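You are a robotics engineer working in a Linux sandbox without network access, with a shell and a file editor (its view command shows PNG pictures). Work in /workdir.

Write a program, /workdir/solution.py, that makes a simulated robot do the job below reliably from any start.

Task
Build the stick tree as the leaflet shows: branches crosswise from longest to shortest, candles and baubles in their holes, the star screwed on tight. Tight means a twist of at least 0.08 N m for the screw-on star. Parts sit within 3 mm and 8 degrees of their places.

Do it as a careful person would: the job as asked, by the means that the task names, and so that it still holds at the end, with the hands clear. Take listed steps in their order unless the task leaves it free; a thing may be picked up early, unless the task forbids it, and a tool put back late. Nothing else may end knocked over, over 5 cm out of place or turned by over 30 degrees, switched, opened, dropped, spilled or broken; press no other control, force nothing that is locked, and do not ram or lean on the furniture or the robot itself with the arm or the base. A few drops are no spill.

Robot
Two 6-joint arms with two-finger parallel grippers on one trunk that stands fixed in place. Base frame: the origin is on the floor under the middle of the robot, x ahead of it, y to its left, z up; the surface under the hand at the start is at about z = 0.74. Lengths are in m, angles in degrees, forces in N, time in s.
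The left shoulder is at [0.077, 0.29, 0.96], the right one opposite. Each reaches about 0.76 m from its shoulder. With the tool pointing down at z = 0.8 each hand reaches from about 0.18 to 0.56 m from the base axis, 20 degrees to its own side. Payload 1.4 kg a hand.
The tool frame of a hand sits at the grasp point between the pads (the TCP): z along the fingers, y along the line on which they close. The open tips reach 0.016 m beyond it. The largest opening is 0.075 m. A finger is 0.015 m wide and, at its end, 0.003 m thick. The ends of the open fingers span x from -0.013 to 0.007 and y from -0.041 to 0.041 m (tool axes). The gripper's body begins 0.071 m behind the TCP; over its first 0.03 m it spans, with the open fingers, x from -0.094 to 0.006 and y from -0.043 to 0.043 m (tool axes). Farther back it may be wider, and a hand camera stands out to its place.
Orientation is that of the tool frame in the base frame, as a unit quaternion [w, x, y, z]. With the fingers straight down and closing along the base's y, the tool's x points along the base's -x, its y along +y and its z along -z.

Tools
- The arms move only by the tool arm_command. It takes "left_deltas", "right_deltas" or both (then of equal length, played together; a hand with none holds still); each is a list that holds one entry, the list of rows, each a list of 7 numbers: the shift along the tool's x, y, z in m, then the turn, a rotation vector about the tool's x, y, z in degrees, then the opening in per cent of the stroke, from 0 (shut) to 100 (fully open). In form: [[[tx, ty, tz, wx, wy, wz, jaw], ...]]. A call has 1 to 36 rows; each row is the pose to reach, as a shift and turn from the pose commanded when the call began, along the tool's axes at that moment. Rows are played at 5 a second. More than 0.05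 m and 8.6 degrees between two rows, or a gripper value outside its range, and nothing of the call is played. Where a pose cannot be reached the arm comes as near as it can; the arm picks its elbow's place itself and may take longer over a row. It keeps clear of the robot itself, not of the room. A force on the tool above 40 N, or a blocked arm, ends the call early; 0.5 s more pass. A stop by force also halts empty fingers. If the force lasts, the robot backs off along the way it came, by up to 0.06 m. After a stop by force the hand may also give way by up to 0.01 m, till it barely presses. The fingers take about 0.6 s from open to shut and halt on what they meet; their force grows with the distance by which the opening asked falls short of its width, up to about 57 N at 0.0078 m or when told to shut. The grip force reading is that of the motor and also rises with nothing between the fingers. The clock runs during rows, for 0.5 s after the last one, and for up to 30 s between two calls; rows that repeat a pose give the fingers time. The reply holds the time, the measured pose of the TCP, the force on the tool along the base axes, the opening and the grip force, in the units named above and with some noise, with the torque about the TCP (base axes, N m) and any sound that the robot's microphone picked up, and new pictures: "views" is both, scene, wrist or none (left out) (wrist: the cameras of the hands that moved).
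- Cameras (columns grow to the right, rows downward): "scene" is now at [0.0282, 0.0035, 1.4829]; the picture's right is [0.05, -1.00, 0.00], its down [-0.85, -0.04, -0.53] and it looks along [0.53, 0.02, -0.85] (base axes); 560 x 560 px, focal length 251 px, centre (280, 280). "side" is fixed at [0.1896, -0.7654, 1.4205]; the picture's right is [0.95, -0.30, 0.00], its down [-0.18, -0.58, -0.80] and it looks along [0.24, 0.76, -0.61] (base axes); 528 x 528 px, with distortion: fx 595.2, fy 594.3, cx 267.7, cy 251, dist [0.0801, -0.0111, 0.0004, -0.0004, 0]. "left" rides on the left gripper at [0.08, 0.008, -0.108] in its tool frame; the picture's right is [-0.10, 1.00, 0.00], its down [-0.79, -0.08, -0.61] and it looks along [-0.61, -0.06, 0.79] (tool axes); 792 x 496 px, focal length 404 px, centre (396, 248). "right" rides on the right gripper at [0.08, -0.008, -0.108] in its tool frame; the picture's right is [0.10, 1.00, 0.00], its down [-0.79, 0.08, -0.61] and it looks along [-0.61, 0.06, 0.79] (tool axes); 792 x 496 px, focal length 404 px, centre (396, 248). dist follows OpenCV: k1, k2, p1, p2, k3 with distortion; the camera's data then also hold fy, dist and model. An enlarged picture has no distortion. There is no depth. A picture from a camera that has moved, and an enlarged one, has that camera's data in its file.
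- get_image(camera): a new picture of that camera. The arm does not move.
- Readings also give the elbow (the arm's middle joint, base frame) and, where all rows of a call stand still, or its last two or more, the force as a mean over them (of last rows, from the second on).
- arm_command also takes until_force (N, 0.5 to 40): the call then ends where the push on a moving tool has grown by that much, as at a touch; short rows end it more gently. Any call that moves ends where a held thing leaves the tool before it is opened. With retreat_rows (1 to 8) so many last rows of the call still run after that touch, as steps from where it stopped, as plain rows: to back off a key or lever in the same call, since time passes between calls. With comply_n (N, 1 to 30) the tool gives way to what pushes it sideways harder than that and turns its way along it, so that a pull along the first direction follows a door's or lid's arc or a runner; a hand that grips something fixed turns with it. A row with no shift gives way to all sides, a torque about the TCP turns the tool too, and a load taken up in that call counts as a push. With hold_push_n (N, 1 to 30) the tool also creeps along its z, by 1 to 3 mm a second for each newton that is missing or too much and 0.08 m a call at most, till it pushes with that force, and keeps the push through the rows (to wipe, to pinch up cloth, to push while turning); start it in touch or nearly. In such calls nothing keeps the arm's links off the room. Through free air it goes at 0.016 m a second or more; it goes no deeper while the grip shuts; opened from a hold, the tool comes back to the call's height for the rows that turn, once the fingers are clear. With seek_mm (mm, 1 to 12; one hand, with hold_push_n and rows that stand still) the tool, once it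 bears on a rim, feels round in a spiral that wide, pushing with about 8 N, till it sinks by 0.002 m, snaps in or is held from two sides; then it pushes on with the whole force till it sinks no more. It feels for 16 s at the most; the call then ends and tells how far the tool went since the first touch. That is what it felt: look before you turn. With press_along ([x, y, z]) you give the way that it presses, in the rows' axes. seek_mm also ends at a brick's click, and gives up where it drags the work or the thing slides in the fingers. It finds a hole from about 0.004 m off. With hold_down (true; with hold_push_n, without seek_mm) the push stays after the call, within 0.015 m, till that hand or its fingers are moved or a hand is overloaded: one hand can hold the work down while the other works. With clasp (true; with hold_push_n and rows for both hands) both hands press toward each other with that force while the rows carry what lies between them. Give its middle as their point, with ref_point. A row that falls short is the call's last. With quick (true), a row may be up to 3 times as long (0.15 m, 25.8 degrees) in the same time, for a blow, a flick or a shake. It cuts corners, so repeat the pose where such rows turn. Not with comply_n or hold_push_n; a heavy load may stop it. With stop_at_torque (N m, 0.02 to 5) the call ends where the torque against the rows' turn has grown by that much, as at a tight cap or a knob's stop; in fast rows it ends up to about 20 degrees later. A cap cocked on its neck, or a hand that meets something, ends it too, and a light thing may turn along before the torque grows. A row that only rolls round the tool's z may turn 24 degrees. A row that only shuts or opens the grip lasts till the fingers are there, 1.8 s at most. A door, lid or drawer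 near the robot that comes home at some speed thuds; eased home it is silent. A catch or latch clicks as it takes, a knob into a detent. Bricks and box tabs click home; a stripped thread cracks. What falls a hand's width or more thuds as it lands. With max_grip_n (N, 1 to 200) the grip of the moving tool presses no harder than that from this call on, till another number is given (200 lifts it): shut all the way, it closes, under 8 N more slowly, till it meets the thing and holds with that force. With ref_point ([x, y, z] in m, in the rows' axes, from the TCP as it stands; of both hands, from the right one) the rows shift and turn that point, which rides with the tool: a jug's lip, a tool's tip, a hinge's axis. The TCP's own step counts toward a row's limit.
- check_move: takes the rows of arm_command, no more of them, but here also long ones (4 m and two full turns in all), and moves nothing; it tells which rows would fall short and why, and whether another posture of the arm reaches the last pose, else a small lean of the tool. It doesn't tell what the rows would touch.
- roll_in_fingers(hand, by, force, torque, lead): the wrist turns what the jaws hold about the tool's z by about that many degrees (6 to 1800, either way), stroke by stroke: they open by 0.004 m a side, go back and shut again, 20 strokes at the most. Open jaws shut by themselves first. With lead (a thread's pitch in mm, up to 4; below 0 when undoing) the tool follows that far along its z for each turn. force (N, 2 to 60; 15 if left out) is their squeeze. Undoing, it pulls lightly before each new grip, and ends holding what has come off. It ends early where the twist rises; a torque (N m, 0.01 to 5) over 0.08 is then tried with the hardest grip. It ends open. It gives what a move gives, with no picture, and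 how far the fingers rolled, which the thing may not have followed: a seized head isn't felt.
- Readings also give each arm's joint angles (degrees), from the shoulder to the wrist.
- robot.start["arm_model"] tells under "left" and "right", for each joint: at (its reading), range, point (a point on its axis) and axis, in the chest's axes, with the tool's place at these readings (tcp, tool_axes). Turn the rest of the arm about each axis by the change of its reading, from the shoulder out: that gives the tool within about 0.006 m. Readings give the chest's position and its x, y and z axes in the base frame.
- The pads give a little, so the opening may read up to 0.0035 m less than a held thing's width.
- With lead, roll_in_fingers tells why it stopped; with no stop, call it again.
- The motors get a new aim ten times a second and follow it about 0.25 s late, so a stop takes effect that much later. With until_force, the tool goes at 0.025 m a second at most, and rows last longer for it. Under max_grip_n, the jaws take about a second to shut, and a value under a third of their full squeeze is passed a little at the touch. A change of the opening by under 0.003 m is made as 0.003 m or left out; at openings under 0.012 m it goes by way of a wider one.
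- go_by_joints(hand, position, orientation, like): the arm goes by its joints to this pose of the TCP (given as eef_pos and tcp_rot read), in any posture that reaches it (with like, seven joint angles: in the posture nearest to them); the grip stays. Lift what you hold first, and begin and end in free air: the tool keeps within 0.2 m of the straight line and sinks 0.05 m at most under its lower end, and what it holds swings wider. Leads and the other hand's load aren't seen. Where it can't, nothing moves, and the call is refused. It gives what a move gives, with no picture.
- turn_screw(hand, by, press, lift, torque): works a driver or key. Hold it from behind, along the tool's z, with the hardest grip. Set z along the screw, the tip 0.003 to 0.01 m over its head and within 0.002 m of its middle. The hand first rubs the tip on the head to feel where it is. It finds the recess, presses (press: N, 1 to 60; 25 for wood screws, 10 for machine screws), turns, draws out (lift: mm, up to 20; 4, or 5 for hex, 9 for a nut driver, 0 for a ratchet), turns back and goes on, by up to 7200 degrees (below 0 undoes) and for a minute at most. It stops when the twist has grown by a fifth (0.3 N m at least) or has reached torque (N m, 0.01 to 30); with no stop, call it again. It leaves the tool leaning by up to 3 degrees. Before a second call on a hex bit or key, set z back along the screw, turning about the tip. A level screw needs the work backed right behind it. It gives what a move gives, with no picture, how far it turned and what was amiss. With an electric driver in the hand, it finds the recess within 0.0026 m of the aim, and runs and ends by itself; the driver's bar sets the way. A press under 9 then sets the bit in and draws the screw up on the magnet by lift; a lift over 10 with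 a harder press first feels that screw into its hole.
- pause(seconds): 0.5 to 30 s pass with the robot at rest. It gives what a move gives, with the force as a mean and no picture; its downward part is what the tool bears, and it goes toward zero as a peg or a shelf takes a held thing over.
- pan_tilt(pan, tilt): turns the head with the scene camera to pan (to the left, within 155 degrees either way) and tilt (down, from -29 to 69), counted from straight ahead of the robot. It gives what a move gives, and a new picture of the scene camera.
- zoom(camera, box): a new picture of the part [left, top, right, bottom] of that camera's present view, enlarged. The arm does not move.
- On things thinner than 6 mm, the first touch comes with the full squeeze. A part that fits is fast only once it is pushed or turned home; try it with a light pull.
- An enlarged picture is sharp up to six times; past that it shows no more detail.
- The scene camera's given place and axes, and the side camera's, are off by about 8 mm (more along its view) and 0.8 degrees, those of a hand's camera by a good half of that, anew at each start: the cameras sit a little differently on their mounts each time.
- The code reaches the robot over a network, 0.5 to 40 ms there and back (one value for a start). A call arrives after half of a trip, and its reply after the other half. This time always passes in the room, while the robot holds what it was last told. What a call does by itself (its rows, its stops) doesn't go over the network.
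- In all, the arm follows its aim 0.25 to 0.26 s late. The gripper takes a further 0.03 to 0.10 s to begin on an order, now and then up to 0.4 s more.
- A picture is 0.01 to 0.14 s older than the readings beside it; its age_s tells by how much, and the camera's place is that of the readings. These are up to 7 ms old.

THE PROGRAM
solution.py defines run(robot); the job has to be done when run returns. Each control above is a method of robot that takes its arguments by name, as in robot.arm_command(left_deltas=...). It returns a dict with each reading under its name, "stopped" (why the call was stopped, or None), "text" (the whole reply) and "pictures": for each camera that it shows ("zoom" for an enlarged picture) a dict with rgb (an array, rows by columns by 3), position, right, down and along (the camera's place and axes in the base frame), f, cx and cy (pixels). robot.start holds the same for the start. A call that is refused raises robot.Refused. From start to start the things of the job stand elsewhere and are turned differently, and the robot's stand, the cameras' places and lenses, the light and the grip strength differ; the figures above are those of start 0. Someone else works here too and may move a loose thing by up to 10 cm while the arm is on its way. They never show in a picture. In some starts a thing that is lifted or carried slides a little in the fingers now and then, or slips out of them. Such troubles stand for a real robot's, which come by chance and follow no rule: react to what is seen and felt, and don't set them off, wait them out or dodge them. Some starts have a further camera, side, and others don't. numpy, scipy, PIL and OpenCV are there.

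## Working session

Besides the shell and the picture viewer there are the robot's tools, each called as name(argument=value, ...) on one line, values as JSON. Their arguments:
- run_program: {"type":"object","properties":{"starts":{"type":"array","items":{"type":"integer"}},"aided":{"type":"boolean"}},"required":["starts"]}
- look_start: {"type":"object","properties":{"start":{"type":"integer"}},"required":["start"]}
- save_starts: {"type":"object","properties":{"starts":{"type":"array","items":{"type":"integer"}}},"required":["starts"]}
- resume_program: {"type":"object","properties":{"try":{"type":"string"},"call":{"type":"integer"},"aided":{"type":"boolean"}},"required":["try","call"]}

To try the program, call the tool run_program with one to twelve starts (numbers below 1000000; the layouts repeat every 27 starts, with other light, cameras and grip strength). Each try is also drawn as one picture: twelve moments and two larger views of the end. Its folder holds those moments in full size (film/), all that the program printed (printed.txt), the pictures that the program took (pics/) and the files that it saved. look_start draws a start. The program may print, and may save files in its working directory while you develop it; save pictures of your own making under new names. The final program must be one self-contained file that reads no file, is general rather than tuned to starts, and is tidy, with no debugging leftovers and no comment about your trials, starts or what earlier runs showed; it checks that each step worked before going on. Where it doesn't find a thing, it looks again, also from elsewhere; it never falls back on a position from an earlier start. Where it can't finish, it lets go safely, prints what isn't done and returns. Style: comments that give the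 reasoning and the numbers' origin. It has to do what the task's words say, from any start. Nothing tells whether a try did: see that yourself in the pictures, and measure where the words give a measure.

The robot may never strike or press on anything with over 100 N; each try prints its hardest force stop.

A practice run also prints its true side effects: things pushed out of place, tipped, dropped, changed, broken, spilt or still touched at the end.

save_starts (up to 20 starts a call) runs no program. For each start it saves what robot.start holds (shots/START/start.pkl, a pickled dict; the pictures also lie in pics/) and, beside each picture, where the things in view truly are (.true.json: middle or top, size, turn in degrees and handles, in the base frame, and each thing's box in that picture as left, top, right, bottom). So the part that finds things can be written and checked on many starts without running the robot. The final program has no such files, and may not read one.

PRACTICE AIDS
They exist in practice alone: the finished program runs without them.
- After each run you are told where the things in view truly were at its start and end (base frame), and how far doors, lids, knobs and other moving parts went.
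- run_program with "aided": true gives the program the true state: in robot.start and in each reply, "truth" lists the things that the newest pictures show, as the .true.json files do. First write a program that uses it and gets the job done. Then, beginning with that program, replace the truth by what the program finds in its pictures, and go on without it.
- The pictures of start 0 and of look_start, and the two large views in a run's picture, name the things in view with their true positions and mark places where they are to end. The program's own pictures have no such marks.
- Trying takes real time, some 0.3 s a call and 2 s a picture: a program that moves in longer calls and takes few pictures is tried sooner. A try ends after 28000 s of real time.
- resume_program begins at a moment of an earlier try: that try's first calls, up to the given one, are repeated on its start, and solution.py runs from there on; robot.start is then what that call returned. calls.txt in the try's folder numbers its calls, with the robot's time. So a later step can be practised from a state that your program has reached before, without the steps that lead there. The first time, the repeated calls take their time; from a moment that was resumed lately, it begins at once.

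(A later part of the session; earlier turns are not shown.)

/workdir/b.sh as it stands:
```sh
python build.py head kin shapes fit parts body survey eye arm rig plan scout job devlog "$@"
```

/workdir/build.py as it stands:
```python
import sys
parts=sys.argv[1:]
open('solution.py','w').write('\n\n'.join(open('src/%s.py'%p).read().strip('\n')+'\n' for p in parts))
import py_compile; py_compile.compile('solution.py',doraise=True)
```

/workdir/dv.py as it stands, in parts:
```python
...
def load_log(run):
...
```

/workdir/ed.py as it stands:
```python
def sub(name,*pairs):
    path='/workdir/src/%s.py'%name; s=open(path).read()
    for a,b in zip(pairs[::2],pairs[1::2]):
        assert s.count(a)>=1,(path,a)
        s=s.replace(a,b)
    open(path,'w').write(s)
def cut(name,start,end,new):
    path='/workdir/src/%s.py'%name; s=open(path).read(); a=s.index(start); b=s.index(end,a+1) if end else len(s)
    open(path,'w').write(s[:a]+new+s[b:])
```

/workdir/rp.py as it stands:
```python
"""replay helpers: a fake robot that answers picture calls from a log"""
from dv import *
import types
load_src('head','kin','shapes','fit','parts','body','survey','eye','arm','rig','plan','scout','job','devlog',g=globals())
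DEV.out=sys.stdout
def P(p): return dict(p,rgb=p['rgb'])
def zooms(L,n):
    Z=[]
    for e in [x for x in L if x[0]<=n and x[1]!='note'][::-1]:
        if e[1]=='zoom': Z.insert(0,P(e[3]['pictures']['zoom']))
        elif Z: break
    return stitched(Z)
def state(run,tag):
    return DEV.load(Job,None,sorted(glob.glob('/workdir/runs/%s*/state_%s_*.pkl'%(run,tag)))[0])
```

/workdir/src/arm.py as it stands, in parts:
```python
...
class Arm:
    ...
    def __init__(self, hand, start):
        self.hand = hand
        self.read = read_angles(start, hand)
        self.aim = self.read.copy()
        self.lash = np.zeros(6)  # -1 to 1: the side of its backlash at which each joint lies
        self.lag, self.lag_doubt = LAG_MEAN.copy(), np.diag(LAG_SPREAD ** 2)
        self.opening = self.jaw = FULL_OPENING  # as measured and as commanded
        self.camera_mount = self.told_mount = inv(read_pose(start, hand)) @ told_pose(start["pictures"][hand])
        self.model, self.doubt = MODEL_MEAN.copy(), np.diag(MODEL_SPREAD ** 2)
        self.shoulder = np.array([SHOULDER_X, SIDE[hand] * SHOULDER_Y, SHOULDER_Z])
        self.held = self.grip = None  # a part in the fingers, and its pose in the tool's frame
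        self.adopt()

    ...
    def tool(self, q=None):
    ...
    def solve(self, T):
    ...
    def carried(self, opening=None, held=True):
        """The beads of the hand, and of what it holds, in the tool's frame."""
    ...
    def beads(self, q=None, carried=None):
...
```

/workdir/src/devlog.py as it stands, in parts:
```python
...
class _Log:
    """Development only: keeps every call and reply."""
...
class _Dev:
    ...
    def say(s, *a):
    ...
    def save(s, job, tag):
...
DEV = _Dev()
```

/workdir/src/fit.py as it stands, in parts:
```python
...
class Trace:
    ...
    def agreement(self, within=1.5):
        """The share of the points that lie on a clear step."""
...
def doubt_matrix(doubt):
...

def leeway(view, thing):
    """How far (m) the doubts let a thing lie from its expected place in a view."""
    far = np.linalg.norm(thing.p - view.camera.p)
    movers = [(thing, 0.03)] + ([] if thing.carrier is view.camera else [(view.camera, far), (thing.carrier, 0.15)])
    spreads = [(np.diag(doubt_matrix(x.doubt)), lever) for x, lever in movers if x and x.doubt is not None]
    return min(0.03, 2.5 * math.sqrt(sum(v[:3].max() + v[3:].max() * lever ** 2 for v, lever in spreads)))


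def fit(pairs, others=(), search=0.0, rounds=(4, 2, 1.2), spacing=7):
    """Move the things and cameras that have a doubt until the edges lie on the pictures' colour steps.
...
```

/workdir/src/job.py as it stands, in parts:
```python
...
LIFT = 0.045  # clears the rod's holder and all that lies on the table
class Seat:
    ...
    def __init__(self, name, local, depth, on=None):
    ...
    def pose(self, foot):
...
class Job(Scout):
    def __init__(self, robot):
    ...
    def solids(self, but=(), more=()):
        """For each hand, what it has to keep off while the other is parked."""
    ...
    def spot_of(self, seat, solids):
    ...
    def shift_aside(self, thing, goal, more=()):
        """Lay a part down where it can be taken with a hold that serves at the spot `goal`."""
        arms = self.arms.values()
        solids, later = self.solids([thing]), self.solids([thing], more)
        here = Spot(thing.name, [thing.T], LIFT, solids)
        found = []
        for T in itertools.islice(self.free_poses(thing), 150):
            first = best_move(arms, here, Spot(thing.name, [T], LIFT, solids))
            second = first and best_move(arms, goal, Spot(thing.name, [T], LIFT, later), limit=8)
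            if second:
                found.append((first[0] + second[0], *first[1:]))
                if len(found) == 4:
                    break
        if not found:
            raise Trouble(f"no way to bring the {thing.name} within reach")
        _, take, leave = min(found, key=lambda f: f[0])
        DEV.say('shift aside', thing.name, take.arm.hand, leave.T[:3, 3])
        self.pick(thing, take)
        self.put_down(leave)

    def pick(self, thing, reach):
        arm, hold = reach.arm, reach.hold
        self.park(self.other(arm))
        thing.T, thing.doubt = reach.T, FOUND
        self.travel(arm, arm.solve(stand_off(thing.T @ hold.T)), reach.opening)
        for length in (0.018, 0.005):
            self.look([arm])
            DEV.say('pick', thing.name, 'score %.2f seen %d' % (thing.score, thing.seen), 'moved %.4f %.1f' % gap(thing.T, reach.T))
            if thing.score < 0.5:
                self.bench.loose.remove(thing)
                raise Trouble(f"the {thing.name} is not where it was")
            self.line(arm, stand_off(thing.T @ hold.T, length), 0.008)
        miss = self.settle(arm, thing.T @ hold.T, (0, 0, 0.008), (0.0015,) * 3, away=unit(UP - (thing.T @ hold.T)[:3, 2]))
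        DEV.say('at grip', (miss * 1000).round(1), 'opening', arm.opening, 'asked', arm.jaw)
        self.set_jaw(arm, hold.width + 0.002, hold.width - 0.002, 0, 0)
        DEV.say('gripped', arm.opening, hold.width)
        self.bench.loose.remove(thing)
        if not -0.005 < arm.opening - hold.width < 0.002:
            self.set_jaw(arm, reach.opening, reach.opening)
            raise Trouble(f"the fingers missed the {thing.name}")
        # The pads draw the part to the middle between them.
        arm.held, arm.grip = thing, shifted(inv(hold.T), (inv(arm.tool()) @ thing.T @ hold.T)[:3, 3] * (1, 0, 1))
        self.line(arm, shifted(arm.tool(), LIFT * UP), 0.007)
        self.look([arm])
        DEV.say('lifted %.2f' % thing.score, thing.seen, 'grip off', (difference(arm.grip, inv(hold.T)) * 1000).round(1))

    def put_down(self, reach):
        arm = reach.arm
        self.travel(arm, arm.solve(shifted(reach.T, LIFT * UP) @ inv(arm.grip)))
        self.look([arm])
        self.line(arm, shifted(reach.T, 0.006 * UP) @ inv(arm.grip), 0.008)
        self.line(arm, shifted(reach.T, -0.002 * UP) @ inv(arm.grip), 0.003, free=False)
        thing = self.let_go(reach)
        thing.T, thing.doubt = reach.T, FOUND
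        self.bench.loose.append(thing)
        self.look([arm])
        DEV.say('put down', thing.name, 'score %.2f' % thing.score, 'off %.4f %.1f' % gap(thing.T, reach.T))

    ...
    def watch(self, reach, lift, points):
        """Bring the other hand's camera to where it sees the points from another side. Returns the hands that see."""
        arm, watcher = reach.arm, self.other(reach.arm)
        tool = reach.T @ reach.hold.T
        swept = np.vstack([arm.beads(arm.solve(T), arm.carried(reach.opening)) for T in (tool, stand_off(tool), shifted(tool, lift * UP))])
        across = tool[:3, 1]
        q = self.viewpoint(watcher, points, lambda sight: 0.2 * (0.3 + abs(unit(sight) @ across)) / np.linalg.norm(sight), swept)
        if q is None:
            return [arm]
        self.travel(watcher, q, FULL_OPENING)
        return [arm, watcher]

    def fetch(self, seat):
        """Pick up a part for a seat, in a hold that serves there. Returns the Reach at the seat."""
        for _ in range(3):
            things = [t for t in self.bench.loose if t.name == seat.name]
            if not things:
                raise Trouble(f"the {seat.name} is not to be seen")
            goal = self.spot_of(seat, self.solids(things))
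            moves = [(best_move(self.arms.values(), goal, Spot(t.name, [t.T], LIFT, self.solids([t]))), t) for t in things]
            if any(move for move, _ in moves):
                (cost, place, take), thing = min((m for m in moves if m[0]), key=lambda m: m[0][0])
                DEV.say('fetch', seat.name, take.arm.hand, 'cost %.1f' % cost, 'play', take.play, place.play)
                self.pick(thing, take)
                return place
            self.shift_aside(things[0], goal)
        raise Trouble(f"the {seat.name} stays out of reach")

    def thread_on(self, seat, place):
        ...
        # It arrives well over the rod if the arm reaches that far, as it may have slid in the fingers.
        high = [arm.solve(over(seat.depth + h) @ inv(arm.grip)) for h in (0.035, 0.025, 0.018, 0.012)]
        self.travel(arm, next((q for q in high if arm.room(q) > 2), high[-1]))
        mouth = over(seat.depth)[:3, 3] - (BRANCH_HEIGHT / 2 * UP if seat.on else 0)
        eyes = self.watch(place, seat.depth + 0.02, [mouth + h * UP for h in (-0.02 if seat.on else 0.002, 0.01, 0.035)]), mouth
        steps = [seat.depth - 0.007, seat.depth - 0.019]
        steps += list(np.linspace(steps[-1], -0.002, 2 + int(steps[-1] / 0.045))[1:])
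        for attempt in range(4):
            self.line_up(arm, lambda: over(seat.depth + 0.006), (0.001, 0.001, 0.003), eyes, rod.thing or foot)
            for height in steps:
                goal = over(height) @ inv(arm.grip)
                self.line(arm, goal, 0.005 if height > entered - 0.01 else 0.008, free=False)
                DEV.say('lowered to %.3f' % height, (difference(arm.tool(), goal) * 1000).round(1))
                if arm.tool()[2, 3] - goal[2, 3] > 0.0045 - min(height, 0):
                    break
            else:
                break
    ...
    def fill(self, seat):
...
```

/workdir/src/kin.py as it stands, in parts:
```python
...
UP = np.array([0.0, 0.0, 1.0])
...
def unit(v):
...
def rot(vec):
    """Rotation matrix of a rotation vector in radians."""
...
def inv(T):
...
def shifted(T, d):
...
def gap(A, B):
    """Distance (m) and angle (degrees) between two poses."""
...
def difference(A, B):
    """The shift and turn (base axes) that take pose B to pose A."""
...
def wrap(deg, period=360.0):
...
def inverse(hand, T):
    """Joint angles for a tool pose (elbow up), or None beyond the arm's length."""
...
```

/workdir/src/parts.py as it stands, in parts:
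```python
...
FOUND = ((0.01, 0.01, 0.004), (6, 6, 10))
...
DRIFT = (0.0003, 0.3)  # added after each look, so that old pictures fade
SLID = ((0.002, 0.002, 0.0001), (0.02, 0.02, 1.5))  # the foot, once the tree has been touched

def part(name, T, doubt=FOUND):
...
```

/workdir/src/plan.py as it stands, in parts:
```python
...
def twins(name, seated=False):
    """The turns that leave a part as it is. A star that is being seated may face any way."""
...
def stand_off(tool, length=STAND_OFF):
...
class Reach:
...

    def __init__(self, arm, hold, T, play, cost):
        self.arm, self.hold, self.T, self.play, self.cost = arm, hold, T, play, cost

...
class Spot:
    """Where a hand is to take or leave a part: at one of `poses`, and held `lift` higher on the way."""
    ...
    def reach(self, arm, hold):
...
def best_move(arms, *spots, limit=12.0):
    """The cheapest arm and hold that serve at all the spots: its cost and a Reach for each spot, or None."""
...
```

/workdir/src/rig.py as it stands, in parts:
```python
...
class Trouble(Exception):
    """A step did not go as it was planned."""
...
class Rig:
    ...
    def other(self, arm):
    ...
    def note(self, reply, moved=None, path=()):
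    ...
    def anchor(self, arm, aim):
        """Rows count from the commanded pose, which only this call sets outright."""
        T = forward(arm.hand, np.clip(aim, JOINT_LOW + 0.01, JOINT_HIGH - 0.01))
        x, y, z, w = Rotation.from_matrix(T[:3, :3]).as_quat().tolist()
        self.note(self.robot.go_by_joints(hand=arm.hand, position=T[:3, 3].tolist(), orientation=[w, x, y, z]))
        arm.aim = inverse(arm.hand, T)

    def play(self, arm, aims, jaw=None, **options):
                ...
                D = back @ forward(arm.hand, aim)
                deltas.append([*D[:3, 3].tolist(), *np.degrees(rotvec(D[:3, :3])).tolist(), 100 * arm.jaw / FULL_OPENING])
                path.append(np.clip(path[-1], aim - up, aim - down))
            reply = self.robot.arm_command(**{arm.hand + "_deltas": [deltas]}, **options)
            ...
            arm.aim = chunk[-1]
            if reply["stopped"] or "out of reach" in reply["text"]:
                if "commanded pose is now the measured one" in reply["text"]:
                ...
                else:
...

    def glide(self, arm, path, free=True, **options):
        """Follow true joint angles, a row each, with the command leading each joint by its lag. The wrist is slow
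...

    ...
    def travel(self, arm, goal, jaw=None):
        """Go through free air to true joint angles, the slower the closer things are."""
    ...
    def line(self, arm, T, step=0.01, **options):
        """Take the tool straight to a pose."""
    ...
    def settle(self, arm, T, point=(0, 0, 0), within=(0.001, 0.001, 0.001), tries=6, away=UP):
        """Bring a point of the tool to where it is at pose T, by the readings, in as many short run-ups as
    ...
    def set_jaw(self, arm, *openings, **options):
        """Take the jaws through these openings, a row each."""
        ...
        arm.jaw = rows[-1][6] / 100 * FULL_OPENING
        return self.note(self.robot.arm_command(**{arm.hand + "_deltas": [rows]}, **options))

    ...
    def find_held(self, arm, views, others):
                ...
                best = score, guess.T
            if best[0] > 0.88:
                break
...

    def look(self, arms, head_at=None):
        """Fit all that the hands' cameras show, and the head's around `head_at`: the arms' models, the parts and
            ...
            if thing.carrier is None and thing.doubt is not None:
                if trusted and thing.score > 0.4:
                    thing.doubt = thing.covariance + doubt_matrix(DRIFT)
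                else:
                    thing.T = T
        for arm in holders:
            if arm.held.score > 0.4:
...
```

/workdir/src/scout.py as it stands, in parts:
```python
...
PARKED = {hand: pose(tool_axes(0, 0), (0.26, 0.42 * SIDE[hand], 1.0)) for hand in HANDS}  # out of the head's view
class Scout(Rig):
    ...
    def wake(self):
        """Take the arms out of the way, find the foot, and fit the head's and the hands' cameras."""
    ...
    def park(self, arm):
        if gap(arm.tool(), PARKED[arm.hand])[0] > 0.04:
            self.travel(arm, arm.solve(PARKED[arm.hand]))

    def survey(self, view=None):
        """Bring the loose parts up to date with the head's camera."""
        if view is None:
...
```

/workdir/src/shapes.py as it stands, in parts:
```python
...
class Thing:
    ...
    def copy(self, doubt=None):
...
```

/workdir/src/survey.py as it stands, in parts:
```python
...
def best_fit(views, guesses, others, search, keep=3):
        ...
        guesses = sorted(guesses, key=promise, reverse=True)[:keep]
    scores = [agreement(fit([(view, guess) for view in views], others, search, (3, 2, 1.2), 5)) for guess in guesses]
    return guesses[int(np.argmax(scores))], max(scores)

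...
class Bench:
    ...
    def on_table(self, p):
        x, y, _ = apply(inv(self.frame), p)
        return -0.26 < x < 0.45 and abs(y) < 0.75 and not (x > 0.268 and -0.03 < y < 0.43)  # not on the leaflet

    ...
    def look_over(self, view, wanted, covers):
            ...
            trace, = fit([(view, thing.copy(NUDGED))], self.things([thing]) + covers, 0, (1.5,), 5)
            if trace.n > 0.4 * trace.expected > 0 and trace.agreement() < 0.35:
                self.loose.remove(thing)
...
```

```bash
cd /workdir && awk -F'[][]' '$2>=104 && $2<=156 || $2>=335 && $2<=367' runs/014_start9/dev.txt | grep -v held | cut -c1-130; python - <<'EOF'
from dv import *
L=load_log('014_start9')
for e in L:
    if e[1]=='note' and e[2]['tag']=='lag' and (112<=e[0]<=135 or 336<=e[0]<=356): k=e[2]; print(e[0],k['going'],np.degrees(k['lag']-k['told']).round(2),np.degrees(k['last']).round(2),np.degrees(k['q']).round(0))
EOF
```

```text
[104] line up branch 1 score 0.93 284 on 0.95 40 [  1.41  -1.85 -27.46] [-2.   0.2 -0.2]
[105]    settle [-0.5 -2.1  4.9] back [-0.2  1.   0.9]
[106]    settle [-0.2 -1.   0.6] back 
[107]    settle [ 1.4 -1.2  2.5] back 
[108]    settle [ 1.4 -1.3  2.1] back 
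[111] line up branch 1 score 0.98 223 on 0.99 46 [ 1.91 -1.12  1.93] [ 0.  -0.1  0.2]
[111]    settle [ 1.9 -1.1  1.9] back [-0.2  1.   0.9]
[112]    settle [ 0.8 -1.7  2.6] back 
[113]    settle [-1.4 -2.5 -2.6] back 
[114]    settle [-0.5 -2.  -0.1] back 
[117] line up branch 1 score 0.97 221 on 0.98 46 [-1.13 -1.46 -0.24] [0.  0.7 0.4]
[117]    settle [-1.1 -1.5 -0.2] back [-0.2  1.   0.9]
[118]    settle [-1.  -1.9  1.4] back 
[119]    settle [ 0.7 -2.1  1.3] back 
[120]    settle [ 3.6 -0.8  2.5] back 
[123] line up branch 1 score 0.95 222 on 0.99 45 [ 4.33 -0.92  3.04] [ 0.2 -0.6 -0.1]
[124]    settle [ 4.1 -0.7  2.7] back [-0.2  1.   0.9]
[125]    settle [ 0.3 -1.6 -0.5] back 
[126]    settle [ 2.8 -0.8  3.4] back 
[127]    settle [ 0.3 -1.3  0.6] back 
[130] line up branch 1 score 0.89 260 on 0.99 45 [ 0.69 -1.83  0.67] [ 0.  -0.3 -0.1]
[130]    settle [ 0.7 -1.8  0.7] back [-0.2  1.   0.9]
[131]    settle [ 1.1 -0.9  2.6] back 
[132]    settle [-1.1 -1.5 -1.5] back 
[133]    settle [ 0.7 -0.9  3.5] back 
[136] line up branch 1 score 0.98 222 on 0.99 45 [ 0.7  -0.92  3.58] [ 0.1 -0.3  0.4]
[136]    settle [ 0.7 -0.9  3.6] back [-0.2  1.   0.9]
[137]    settle [-0.5 -1.9  0.8] back 
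[138]    settle [ 1.1 -1.6  1.5] back 
[139]    settle [ 1.  -1.4  0.1] back 
[142] line up branch 1 score 0.97 223 on 0.99 44 [ 1.2  -1.6   0.05] [-0.2  0.3  0.1]
[142]    settle [ 1.2 -1.6  0.1] back [-0.2  1.   0.9]
[143]    settle [ 1.3 -0.9  1. ] back 
[144]    settle [ 1.  -1.2  0.5] back 
[145]    settle [ 1.8 -0.6  2.1] back 
[146] lowered to 0.165 [ 0.1  0.8 -1.8  0.8 -7.8  1.1]
[147] lowered to 0.153 [ 1.4  1.  -1.2  1.1 -9.1  1.1]
[148] lowered to 0.114 [ 0.9  0.8 -2.4  1.2 -7.9 -0.9]
[149] lowered to 0.075 [ 0.4  0.5 -3.7  1.2 -8.  -0.9]
[150] lowered to 0.037 [ 1.4  0.5 -4.  -0.3 -9.2  5.9]
[151] lowered to -0.002 [ 0.4  1.1  1.2  3.9 -3.3 -7.6]
[156] left branch 1 0.99 [ -2.2  -0.2  -0.3   5.1   1.3 -13.9] rod [ -1.5  -0.5  -0.6  -2.1  -9.2 -11.1] foot [ 1.9  1.  -0.  -0.1
[156] saved branch1 156
[156] fetch branch 2 right cost 4.7 play 0.004 0.008
[335] line up branch 6 score 0.97 217 on 0.89 67 [ -0.68  -3.69 -29.27] [0.6 0.3 0.3]
[336]    settle [ 0.4 -2.6 -0.1] back [ 0.  -0.1  1.4]
[337]    settle [ 0.8 -1.8  0.7] back 
[338]    settle [-0.1 -1.8 -0.8] back 
[339]    settle [-0.6 -1.7  0.1] back 
[342] line up branch 6 score 0.92 227 on 0.94 35 [-0.55 -1.55  0.5 ] [-0.1 -0.1  0.3]
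[342]    settle [-0.6 -1.5  0.5] back [ 0.  -0.1  1.4]
[343]    settle [-1.1 -0.6  0.2] back 
[344]    settle [-1.4 -0.7 -0.1] back 
[345]    settle [ 0.5 -1.7 -0. ] back 
[348] line up branch 6 score 0.93 227 on 0.97 35 [ 0.31 -1.65 -0.22] [ 0.1  0.  -0.1]
[348]    settle [ 0.3 -1.7 -0.2] back [ 0.  -0.1  1.4]
[349]    settle [ 0.1 -2.4  1. ] back 
[350]    settle [-0.8 -1.3  0.5] back 
[351]    settle [1.2 0.1 0.2] back 
[354] line up branch 6 score 0.93 225 on 0.94 35 [ 1.23 -0.21  0.06] [0.1 0.  0. ]
[354]    settle [ 1.2 -0.2  0.1] back [ 0.  -0.1  1.4]
[355]    settle [ 0.2 -0.3  0.4] back 
[358] line up branch 6 score 0.93 226 on 0.97 34 [ 0.12 -0.34  0.08] [0.2 0.1 0. ]
[359] lowered to 0.065 [ 0.5  1.2  0.6  1.  -4.2 -0.5]
[360] lowered to 0.053 [-0.7  0.4 -2.1 -3.5  0.5  0.2]
[361] lowered to 0.025 [-1.4  0.2 -3.7 -8.3  6.9  3.5]
[362] lowered to -0.002 [ 2.3  1.1  2.9 -6.1 -9.4 -1.1]
[367] left branch 6 0.98 [-0.3  0.8  0.2  1.1  7.2 -2.7] rod [ 0.2 -0.5  0.3 -6.9 -4.2 -8.1] foot [ 0.2  0.7 -0.2  1.7 -5.9 -2.6]
[367] saved branch6 367
[367] shift aside branch 7 right [ 0.3698 -0.3092  0.759 ]
112 [-1.  1.  1.  1.  1.  1.] [-0.32  0.36  1.07  1.14  0.22  0.66] [-0.25  0.7   0.83  1.09  0.38  0.56] [ 13.  25.  15. -25.  46.  69.]
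113 [-1.  1.  1.  1.  1.  1.] [-0.31  0.99  1.19  2.01  0.09  0.78] [-0.25  0.7   0.83  1.09  0.38  0.56] [ 13.  24.  15. -25.  46.  69.]
114 [-1.  1.  1.  1.  1.  1.] [-0.35  0.72  1.07  1.55  0.34  0.76] [-0.25  0.7   0.83  1.09  0.38  0.56] [ 13.  24.  15. -25.  46.  69.]
118 [-1.  1.  1.  1.  1.  1.] [-0.24  0.47  1.17  1.7   0.08  0.86] [-0.25  0.71  0.83  1.09  0.38  0.56] [ 13.  25.  15. -25.  46.  69.]
119 [-1.  1.  1.  1.  1.  1.] [-0.36  0.58  1.17  1.35  0.21  0.76] [-0.25  0.71  0.83  1.09  0.38  0.56] [ 13.  24.  15. -25.  46.  69.]
120 [-1.  1.  1.  1.  1.  1.] [-0.21  0.42  1.1   0.35 -0.01  0.25] [-0.25  0.71  0.83  1.09  0.38  0.56] [ 13.  25.  15. -24.  46.  70.]
124 [-1.  1.  1.  0.  0.  0.] [-0.22  0.46  1.15  1.62  0.08  1.25] [-0.26  0.43  1.17  0.27  0.06  0.19] [ 13.  25.  15. -24.  46.  70.]
125 [-1.  1.  1.  1.  1.  1.] [-0.23  0.76  1.17  1.39  0.03  0.34] [-0.25  0.71  0.83  1.09  0.38  0.56] [ 13.  24.  15. -25.  46.  70.]
126 [-1.  1.  1.  1.  1.  1.] [-0.18  0.22  1.02  0.45 -0.03  0.22] [-0.25  0.71  0.83  1.09  0.38  0.56] [ 13.  25.  15. -24.  46.  70.]
127 [-1.  1.  1.  1.  1.  1.] [-0.18 -0.16 -0.11 -0.01  0.03  0.21] [-0.25  0.71  0.83  1.09  0.38  0.56] [ 13.  25.  16. -23.  46.  70.]
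131 [-1.  1.  1.  1.  1.  1.] [-0.18  0.39  1.13  1.    0.11  0.4 ] [-0.25  0.71  0.83  1.09  0.38  0.56] [ 13.  25.  15. -24.  46.  70.]
132 [-1.  1.  1.  1.  1.  1.] [-0.21  0.12 -0.1   0.44  0.12  0.27] [-0.25  0.71  0.83  1.09  0.38  0.56] [ 13.  25.  16. -24.  46.  70.]
133 [-1.  1.  1.  1.  1.  1.] [-0.2   0.33  1.21  1.16  0.2   0.77] [-0.25  0.71  0.83  1.09  0.38  0.56] [ 13.  25.  15. -24.  46.  69.]
336 [-1. -1. -1. -1.  1.  1.] [-0.46 -0.69 -1.04 -0.81  0.49  0.46] [-0.13 -0.33 -1.76 -1.49  0.21  0.11] [ 41.  19.  10. -35. -22. -37.]
337 [ 1. -1. -1. -1. -1.  1.] [-0.36 -0.49 -0.63 -0.61  0.35  0.45] [ 0.26 -0.99 -2.02 -2.18 -0.37  1.43] [ 41.  19.  10. -36. -22. -37.]
338 [ 1. -1. -1. -1. -1.  1.] [-0.31 -0.54 -0.94 -0.7   0.43  0.46] [ 0.26 -0.99 -2.02 -2.18 -0.37  1.43] [ 41.  19.  10. -35. -22. -37.]
339 [ 1. -1. -1. -1. -1.  1.] [-0.15 -0.38 -0.49 -0.17  0.12  0.45] [ 0.26 -0.99 -2.02 -2.18 -0.37  1.43] [ 40.  19.  10. -36. -22. -37.]
343 [ 1. -1. -1. -1. -1.  1.] [ 0.05 -0.39 -0.54 -0.23 -0.05 -0.13] [ 0.26 -0.99 -2.03 -2.19 -0.37  1.44] [ 40.  19.  10. -36. -22. -36.]
344 [ 1. -1. -1. -1. -1.  1.] [-0.03 -0.45 -0.63 -0.26  0.17  0.05] [ 0.26 -0.99 -2.03 -2.19 -0.37  1.44] [ 40.  19.  10. -36. -22. -36.]
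345 [ 1. -1. -1. -1. -1.  1.] [-0.26 -0.26 -0.37 -0.25  0.16  0.05] [ 0.26 -0.99 -2.03 -2.19 -0.37  1.44] [ 41.  18.   9. -36. -22. -36.]
349 [ 1. -1. -1. -1. -1.  1.] [-0.36 -0.56 -0.6  -0.36  0.34  0.35] [ 0.26 -0.99 -2.03 -2.18 -0.37  1.44] [ 41.  19.  10. -36. -22. -37.]
350 [ 1. -1. -1. -1. -1.  1.] [-0.07 -0.35 -0.37 -0.06  0.05  0.12] [ 0.26 -0.99 -2.03 -2.18 -0.37  1.44] [ 40.  18.   9. -36. -22. -36.]
351 [ 1. -1. -1. -1. -1.  1.] [-0.18  0.07  0.11 -0.17  0.26  0.22] [ 0.26 -0.99 -2.03 -2.18 -0.37  1.44] [ 41.  18.   9. -36. -22. -37.]
355 [ 1. -1. -1. -1. -1.  1.] [-0.08 -0.08 -0.04 -0.05  0.08  0.02] [ 0.26 -0.99 -2.03 -2.18 -0.37  1.44] [ 40.  18.   9. -36. -22. -36.]
```

```bash
cd /workdir && python - <<'EOF'
from dv import *
L=load_log('014_start9'); C={e[0]:e for e in L if e[1]!='note'}
for e in L:
    if e[1]=='note' and e[2]['tag']=='lag' and (100<=e[0]<=151) and e[2]['hand']=='right':
        k=e[2]; r=C[e[0]][3]; print(e[0],k['going'].astype(int),'res',np.degrees(k['lag']-k['told']).round(2),'told',np.degrees(k['told']).round(1),'q',np.degrees(k['q'])[1:4].round(2),r['right_ft_force'],len(C[e[0]][2]['right_deltas'][0]))
EOF
```

```text
105 [ 1  0 -1 -1 -1  0] res [-0.28 -0.09  1.06  1.41  0.05 -0.08] told [ 0.3 -0.5 -0.3 -0.9  0.1  0. ] q [ 25.    14.65 -24.85] [3.1, -1.0, 0.7] 7
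106 [-1  1  1  1  1  1] res [-0.24  0.85  1.42  1.68  0.33  0.79] told [-0.3  0.5  1.3  0.8  1.6  0.7] q [ 24.09  14.29 -25.12] [-2.4, 1.2, -1.6] 5
107 [-1  1  1  1  1  1] res [-0.3   0.63  1.38  1.25  0.32  0.8 ] told [-0.2  0.6  1.2  1.   1.8  0.8] q [ 24.31  14.32 -24.69] [-4.1, -0.2, -2.1] 5
108 [-1  1  1  1  1  1] res [-0.27  0.63  1.38  1.26  0.2   0.82] told [-0.3  0.6  1.4  1.1  1.8  0.9] q [ 24.31  14.33 -24.7 ] [-3.9, 0.2, -1.6] 5
112 [-1  1  1  1  1  1] res [-0.32  0.36  1.07  1.14  0.22  0.66] told [-0.3  0.7  1.5  1.1  1.9  1. ] q [ 24.64  14.72 -24.59] [-5.8, -0.3, -2.6] 5
113 [-1  1  1  1  1  1] res [-0.31  0.99  1.19  2.01  0.09  0.78] told [-0.3  0.6  1.6  1.2  1.9  1. ] q [ 24.02  14.59 -25.45] [-0.2, -0.1, 0.0] 5
114 [-1  1  1  1  1  1] res [-0.35  0.72  1.07  1.55  0.34  0.76] told [-0.3  0.6  1.6  1.2  1.9  1. ] q [ 24.29  14.71 -25.  ] [-3.6, -0.1, -2.3] 5
118 [-1  1  1  1  1  1] res [-0.24  0.47  1.17  1.7   0.08  0.86] told [-0.3  0.6  1.5  1.2  1.9  1. ] q [ 24.6   14.71 -24.9 ] [-4.0, -0.4, -2.1] 5
119 [-1  1  1  1  1  1] res [-0.36  0.58  1.17  1.35  0.21  0.76] told [-0.3  0.7  1.5  1.3  1.9  1.1] q [ 24.49  14.7  -24.55] [-3.5, 0.4, -1.1] 5
120 [-1  1  1  1  1  1] res [-0.21  0.42  1.1   0.35 -0.01  0.25] told [-0.3  0.7  1.6  1.4  1.9  1.1] q [ 24.65  14.78 -23.57] [-5.0, -0.6, -3.7] 5
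124 [-1  1  1  0  0  0] res [-0.22  0.46  1.15  1.62  0.08  1.25] told [-0.4  0.7  1.8 -0.   0.9  0.1] q [ 24.62  14.79 -23.52] [-4.4, 0.7, -2.0] 3
125 [-1  1  1  1  1  1] res [-0.23  0.76  1.17  1.39  0.03  0.34] told [-0.4  0.7  1.9  1.4  1.9  1.1] q [ 24.33  14.77 -24.62] [-2.2, 1.2, -1.8] 5
126 [-1  1  1  1  1  1] res [-0.18  0.22  1.02  0.45 -0.03  0.22] told [-0.4  0.8  1.8  1.5  1.9  1.1] q [ 24.87  14.92 -23.69] [-4.9, 0.7, -2.7] 5
127 [-1  1  1  1  1  1] res [-0.18 -0.16 -0.11 -0.01  0.03  0.21] told [-0.4  0.7  2.   1.5  1.9  1.1] q [ 25.24  16.05 -23.24] [-6.3, 0.1, -2.9] 5
131 [-1  1  1  1  1  1] res [-0.18  0.39  1.13  1.    0.11  0.4 ] told [-0.4  0.7  2.   1.4  1.8  1.1] q [ 24.62  14.7  -24.32] [-5.1, -0.4, -3.1] 5
132 [-1  1  1  1  1  1] res [-0.21  0.12 -0.1   0.44  0.12  0.27] told [-0.4  0.7  2.   1.4  1.8  1.1] q [ 24.89  15.93 -23.76] [-3.4, 0.0, -2.0] 5
133 [-1  1  1  1  1  1] res [-0.2   0.33  1.21  1.16  0.2   0.77] told [-0.5  0.7  1.9  1.5  1.9  1.1] q [ 24.68  14.63 -24.48] [-4.1, 0.2, -2.5] 5
137 [-1  1  1  1  1  1] res [-0.3   0.6   1.15  1.59  0.2   0.82] told [-0.4  0.7  2.   1.5  1.9  1.2] q [ 24.39  14.67 -24.89] [-3.7, -0.4, -2.1] 5
138 [-1  1  1  1  1  1] res [-0.24  0.5   1.14  1.11  0.04  0.73] told [-0.5  0.7  2.   1.6  1.9  1.2] q [ 24.49  14.68 -24.42] [-6.3, 0.2, -2.6] 5
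139 [-1  1  1  1  1  1] res [-0.21  0.68  1.13  1.13  0.02  0.41] told [-0.5  0.7  2.1  1.6  1.9  1.3] q [ 24.31  14.69 -24.43] [-3.6, 0.2, -2.3] 5
143 [-1  1  1  1  1  1] res [-0.16  0.58  1.13  0.97  0.03  0.3 ] told [-0.5  0.8  2.1  1.7  1.9  1.3] q [ 24.41  14.69 -24.24] [-4.9, 0.2, -3.2] 5
144 [-1  1  1  1  1  1] res [-0.18  0.31  0.62  0.56  0.    0.29] told [-0.5  0.8  2.1  1.7  1.9  1.2] q [ 24.67  15.2  -23.84] [-5.2, 1.1, -2.6] 5
145 [-1  1  1  1  1  1] res [-0.16  0.56  1.27  0.95  0.09  0.28] told [-0.5  0.8  2.1  1.7  1.9  1.2] q [ 24.43  14.55 -24.22] [-5.4, 0.5, -2.8] 5
```

```bash
cd /workdir && python - <<'EOF'
from dv import *
L=load_log('014_start9'); C={e[0]:e for e in L if e[1]!='note'}
for n in range(79,85): print(n,C[n][1],list(C[n][2]),C[n][3].get('stopped'),[l for l in C[n][3]['text'].split('\n') if 'stop' in l or 'reach' in l or 'command' in l], C[n][3].get('right_eef_pos'))
for run in ('014_start9','014_start4','014_start0'):
  L=load_log(run)
  for h in ('left','right'):
    R=[(e[0],np.degrees(e[2]['lag']-e[2]['told']),e[2]['going']) for e in L if e[1]=='note' and e[2]['tag']=='lag' and e[2]['hand']==h]
    for lo,hi in ((0,80),(80,160),(160,500)):
        X=np.array([np.where(g!=0,r,np.nan) for n,r,g in R if lo<=n<hi]); 
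        if len(X): print(run,h,lo,len(X),'mean',np.nanmean(X,0).round(2),'sd',np.nanstd(X,0).round(2))
EOF
```

```text
79 arm_command ['left_deltas'] None [] [0.2759, -0.4235, 1.0031]
80 arm_command ['left_deltas'] stopped in row 8 (left hand): the held thing left the tool; the commanded pose is now the measured one ['stopped in row 8 (left hand): the held thing left the tool; the commanded pose is now the measured one'] [0.2762, -0.4235, 1.0031]
81 arm_command ['left_deltas'] None [] [0.2762, -0.4235, 1.0031]
82 zoom ['camera', 'box'] None [] None
83 zoom ['camera', 'box'] None [] None
84 zoom ['camera', 'box'] None [] None
014_start9 left 0 15 mean [ 0.03  0.03 -0.03 -0.01 -0.04  0.03] sd [0.19 0.26 0.48 0.37 0.16 0.2 ]
014_start9 left 80 3 mean [-0.08 -0.02 -0.47 -0.34  0.   -0.01] sd [0.19 0.28 0.47 0.62 0.08 0.19]
014_start9 left 160 27 mean [-0.07  0.05  0.12  0.17 -0.01  0.1 ] sd [0.16 0.32 0.51 0.59 0.19 0.3 ]
014_start9 right 0 19 mean [-0.05  0.05  0.08  0.03 -0.01  0.02] sd [0.14 0.22 0.41 0.35 0.18 0.17]
014_start9 right 80 33 mean [-0.17 -0.03  0.2   0.56  0.13  0.43] sd [0.13 0.99 1.69 1.08 0.11 0.3 ]
014_start9 right 160 107 mean [-0.19 -0.11  0.12  0.26  0.16  0.3 ] sd [0.18 0.57 0.85 0.64 0.2  0.24]
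014_start4 left 0 22 mean [-0.01  0.06  0.05 -0.01  0.02 -0.01] sd [0.12 0.23 0.36 0.37 0.18 0.16]
014_start4 left 80 8 mean [ 0.01 -0.05 -0.08 -0.12  0.08  0.13] sd [0.08 0.23 0.26 0.39 0.09 0.26]
014_start4 left 160 21 mean [-0.04 -0.02  0.07  0.06  0.03  0.08] sd [0.14 0.13 0.5  0.3  0.11 0.17]
014_start4 right 0 12 mean [-0.03  0.   -0.05  0.01  0.05  0.05] sd [0.15 0.23 0.42 0.37 0.11 0.22]
014_start4 right 80 17 mean [ 0.02  0.   -0.01 -0.03 -0.05 -0.05] sd [0.14 0.17 0.39 0.35 0.17 0.23]
014_start4 right 160 17 mean [-0.03 -0.1  -0.2  -0.11  0.05  0.04] sd [0.12 0.35 0.51 0.33 0.17 0.19]
014_start0 left 0 27 mean [ 0.02 -0.03 -0.02 -0.03 -0.01 -0.01] sd [0.17 0.21 0.36 0.42 0.2  0.21]
014_start0 left 80 13 mean [-0.08 -0.05 -0.09  0.03  0.03  0.04] sd [0.17 0.33 0.4  0.35 0.16 0.24]
014_start0 right 0 11 mean [ 0.   -0.02 -0.18 -0.19 -0.01 -0.09] sd [0.27 0.32 0.4  0.56 0.21 0.39]
014_start0 right 80 13 mean [ 0.08  0.01  0.02 -0.   -0.08 -0.06] sd [0.15 0.21 0.52 0.37 0.1  0.21]
```

```bash
cd /workdir
cat > /tmp/e2.py <<'EOF'
import sys; sys.path.insert(0,'/workdir')
from ed import *
cut('rig','''            if reply["stopped"] or "out of reach"''','    def glide(','''            self.check(reply)
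        return reply

    def check(self, reply):
        """A call that ends early leaves both arms commanded to about where they are."""
        cut_short = reply["stopped"] or "out of reach" in reply["text"]
        for arm in self.arms.values() if cut_short else ():
            arm.aim, arm.adrift = arm.read.copy(), True
        for arm in self.arms.values():
            if arm.held and arm.opening < 0.003:  # no part is thinner than its stem, 6 mm
                name, arm.held = arm.held.name, None
                raise Trouble(f"the {name} slipped out of the fingers")
        if cut_short:
            raise Trouble(reply["stopped"] or "an arm fell short")

''')
sub('rig','''        arm.aim = inverse(arm.hand, T)
''','''        arm.aim, arm.adrift = inverse(arm.hand, T), False
''',
'''        return self.note(self.robot.arm_command(**{arm.hand + "_deltas": [rows]}, **options))''',
'''        self.check(self.note(self.robot.arm_command(**{arm.hand + "_deltas": [rows]}, **options)))''',
'if best[0] > 0.88:','if best[0] > 0.82:',
'''                if trusted and thing.score > 0.4:
                    thing.doubt = thing.covariance + doubt_matrix(DRIFT)
                else:
                    thing.T = T
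''','''                if surprise(thing, T) > 25:
                    thing.score = 0.0
                if trusted and thing.score > 0.65:
                    thing.doubt = thing.covariance + doubt_matrix(FLAT_DRIFT if thing is self.bench.foot else DRIFT)
                else:
                    thing.T = T
''')
sub('arm','''        self.aim = self.read.copy()
''','''        self.aim, self.adrift = self.read.copy(), True  # the commanded angles, and whether they are only roughly known
''')
sub('scout','''            self.travel(arm, arm.solve(PARKED[arm.hand]))
''','''            self.travel(arm, arm.solve(PARKED[arm.hand]))
        if arm.adrift:
            self.anchor(arm, arm.aim)
''')
sub('parts','''SLID = (''','''FLAT_DRIFT = ((0.0003, 0.0003, 0.00001), (0.002, 0.002, 0.3))
SLID = (''')
sub('fit','''def leeway(view''','''def surprise(thing, before):
    """The square of how far a fit has moved a thing, measured by its doubt and 1.5 mm or degrees more."""
    moved = difference(thing.T, before)
    return float(moved @ np.linalg.solve(doubt_matrix(thing.doubt) + doubt_matrix((0.0015, 1.5)), moved))


def leeway(view''')
sub('survey','''    scores = [agreement(fit([(view, guess) for view in views], others, search, (3, 2, 1.2), 5)) for guess in guesses]
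''','''    scores = []
    for guess in guesses:
        before, pairs = guess.T, [(view, guess) for view in views]
        scores.append(agreement(fit(pairs, others, search, (3, 2, 1.2), 5)) - 0.006 * surprise(guess, before))
''','not (x > 0.268 and','not (x > 0.26 and',
'trace.agreement() < 0.35','trace.agreement() < 0.7')
sub('plan','''    def __init__(self, arm, hold, T, play, cost):
        self.arm, self.hold, self.T, self.play, self.cost = arm, hold, T, play, cost''',
'''    def __init__(self, arm, hold, T, play, cost):
        self.arm, self.hold, self.T, self.play, self.cost = arm, hold, T, play, cost''')
cut('job','    def pick(self','    def put_down','''    def where_it_lies(self, thing):
        """The spot for taking a part. A branch that lies aslant on the board's edge may be taken as if it lay flatter."""
        roll = math.degrees(math.atan2(thing.T[2, 1], thing.T[2, 2])) if thing.name.startswith("branch") else 0
        rolls = np.linspace(0, -wrap(roll, 90), 1 + int(abs(wrap(roll, 90)) / 8))
        return Spot(thing.name, [thing.T @ pose(rot([np.radians(a), 0, 0])) for a in rolls], LIFT, self.solids([thing]))

    def pick(self, thing, reach):
        arm, hold = reach.arm, reach.hold
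        self.park(self.other(arm))
        thing.T, thing.doubt = min((thing.T @ turn for turn in twins(thing.name)), key=lambda T: gap(T, reach.T)[1]), FOUND
        grasp = inv(thing.T) @ reach.T @ hold.T
        self.travel(arm, arm.solve(stand_off(thing.T @ grasp)), reach.opening)
        for length in (0.018, 0.005):
            self.look([arm])
            DEV.say('pick', thing.name, 'score %.2f seen %d' % (thing.score, thing.seen), 'moved %.4f %.1f' % gap(thing.T, reach.T))
            if thing.score <= 0.65:
                self.bench.loose.remove(thing)
                raise Trouble(f"the {thing.name} is not where it was")
            self.line(arm, stand_off(thing.T @ grasp, length), 0.008)
        miss = self.settle(arm, thing.T @ grasp, (0, 0, 0.008), (0.0015,) * 3, away=unit(UP - (thing.T @ grasp)[:3, 2]))
        DEV.say('at grip', (miss * 1000).round(1), 'opening', arm.opening, 'asked', arm.jaw)
        self.bench.loose.remove(thing)
        if np.linalg.norm(miss) > 0.005:
            raise Trouble(f"the fingers do not get round the {thing.name}")
        self.set_jaw(arm, hold.width + 0.002, hold.width - 0.002, 0, 0)
        DEV.say('gripped', arm.opening, hold.width)
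        if not 0.8 < (arm.opening + 0.001) / hold.width < 1.25:
            self.set_jaw(arm, reach.opening, reach.opening)
            raise Trouble(f"the fingers missed the {thing.name}")
        # The pads draw the part to the middle between them, and square it unless it catches on its edges.
        square = hold.T if arm.opening < hold.width + 0.0005 else grasp
        arm.held, arm.grip = thing, shifted(inv(square), (inv(arm.tool()) @ thing.T @ grasp)[:3, 3] * (1, 0, 1))
        self.line(arm, shifted(arm.tool(), LIFT * UP), 0.007)
        self.look([arm])
        DEV.say('lifted %.2f' % thing.score, thing.seen, 'grip off', (difference(arm.grip, inv(hold.T)) * 1000).round(1))

''')
sub('job','here = Spot(thing.name, [thing.T], LIFT, solids)','here = self.where_it_lies(thing)',
'Spot(t.name, [t.T], LIFT, self.solids([t]))','self.where_it_lies(t)',
'''        swept = np.vstack([arm.beads(arm.solve(T), arm.carried(reach.opening)) for T in (tool, stand_off(tool), shifted(tool, lift * UP))])
''','''        way = [arm.solve(T) for T in [stand_off(tool)] + [shifted(tool, h * UP) for h in np.arange(0, lift + 0.02, 0.02)]]
        swept = np.vstack([arm.beads(q, arm.carried(reach.opening)) for q in way + [arm.q] if q is not None])
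''','np.linalg.norm(sight), swept)','np.linalg.norm(sight), swept + (0, 0, 0, 0.008))',
'(0.001, 0.001, 0.003), eyes','(0.0012, 0.0012, 0.003), eyes')
EOF
python /tmp/e2.py && sh b.sh x4 && cat > t31.py <<'EOF'
from rp import *
import time
job=state('014_start4','branch6'); seat=job.seats[7]
t=[t for t in job.bench.loose if t.name==seat.name][0]; t0=time.time()
m=best_move(job.arms.values(),job.spot_of(seat,job.solids([t])),job.where_it_lies(t)); print(m and (m[0],m[2].play,gap(m[2].T,t.T)),time.time()-t0)
EOF
python t31.py; python t30.py 014_start18 | sed -n 19,24p
```

```text
(3.845045855858131, 0.004, (0.0, 180.0)) 0.16200780868530273
   branch 1 [0.494 0.206 0.757] [-0.02 -0.01  1.  ] 0.93
-
   branch 1 [0.494 0.206 0.757] [-0.02 -0.01  1.  ] 0.93
   branch 1 [0.497 0.206 0.76 ] [0.9  0.01 0.43] 0.86
-
   branch 3 [ 0.434 -0.32   0.756] [-0.03  0.01  1.  ] 0.95
```

```bash
cd /workdir && cat > src/x4.py <<'EOF'
def run(robot):
    robot = DEV.log = _Log(robot)
    job = Job(robot)
    job.wake()
    DEV.save(job, 'awake')
    try:
        for seat in job.seats[:9]:
            job.fill(seat)
            DEV.save(job, seat.name.replace(' ', ''))
        job.survey()
        DEV.save(job, 'tree')
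    except Trouble as trouble:
        print('FAILED', trouble)
EOF
sh b.sh x4 && echo ok
```

```text
ok
```

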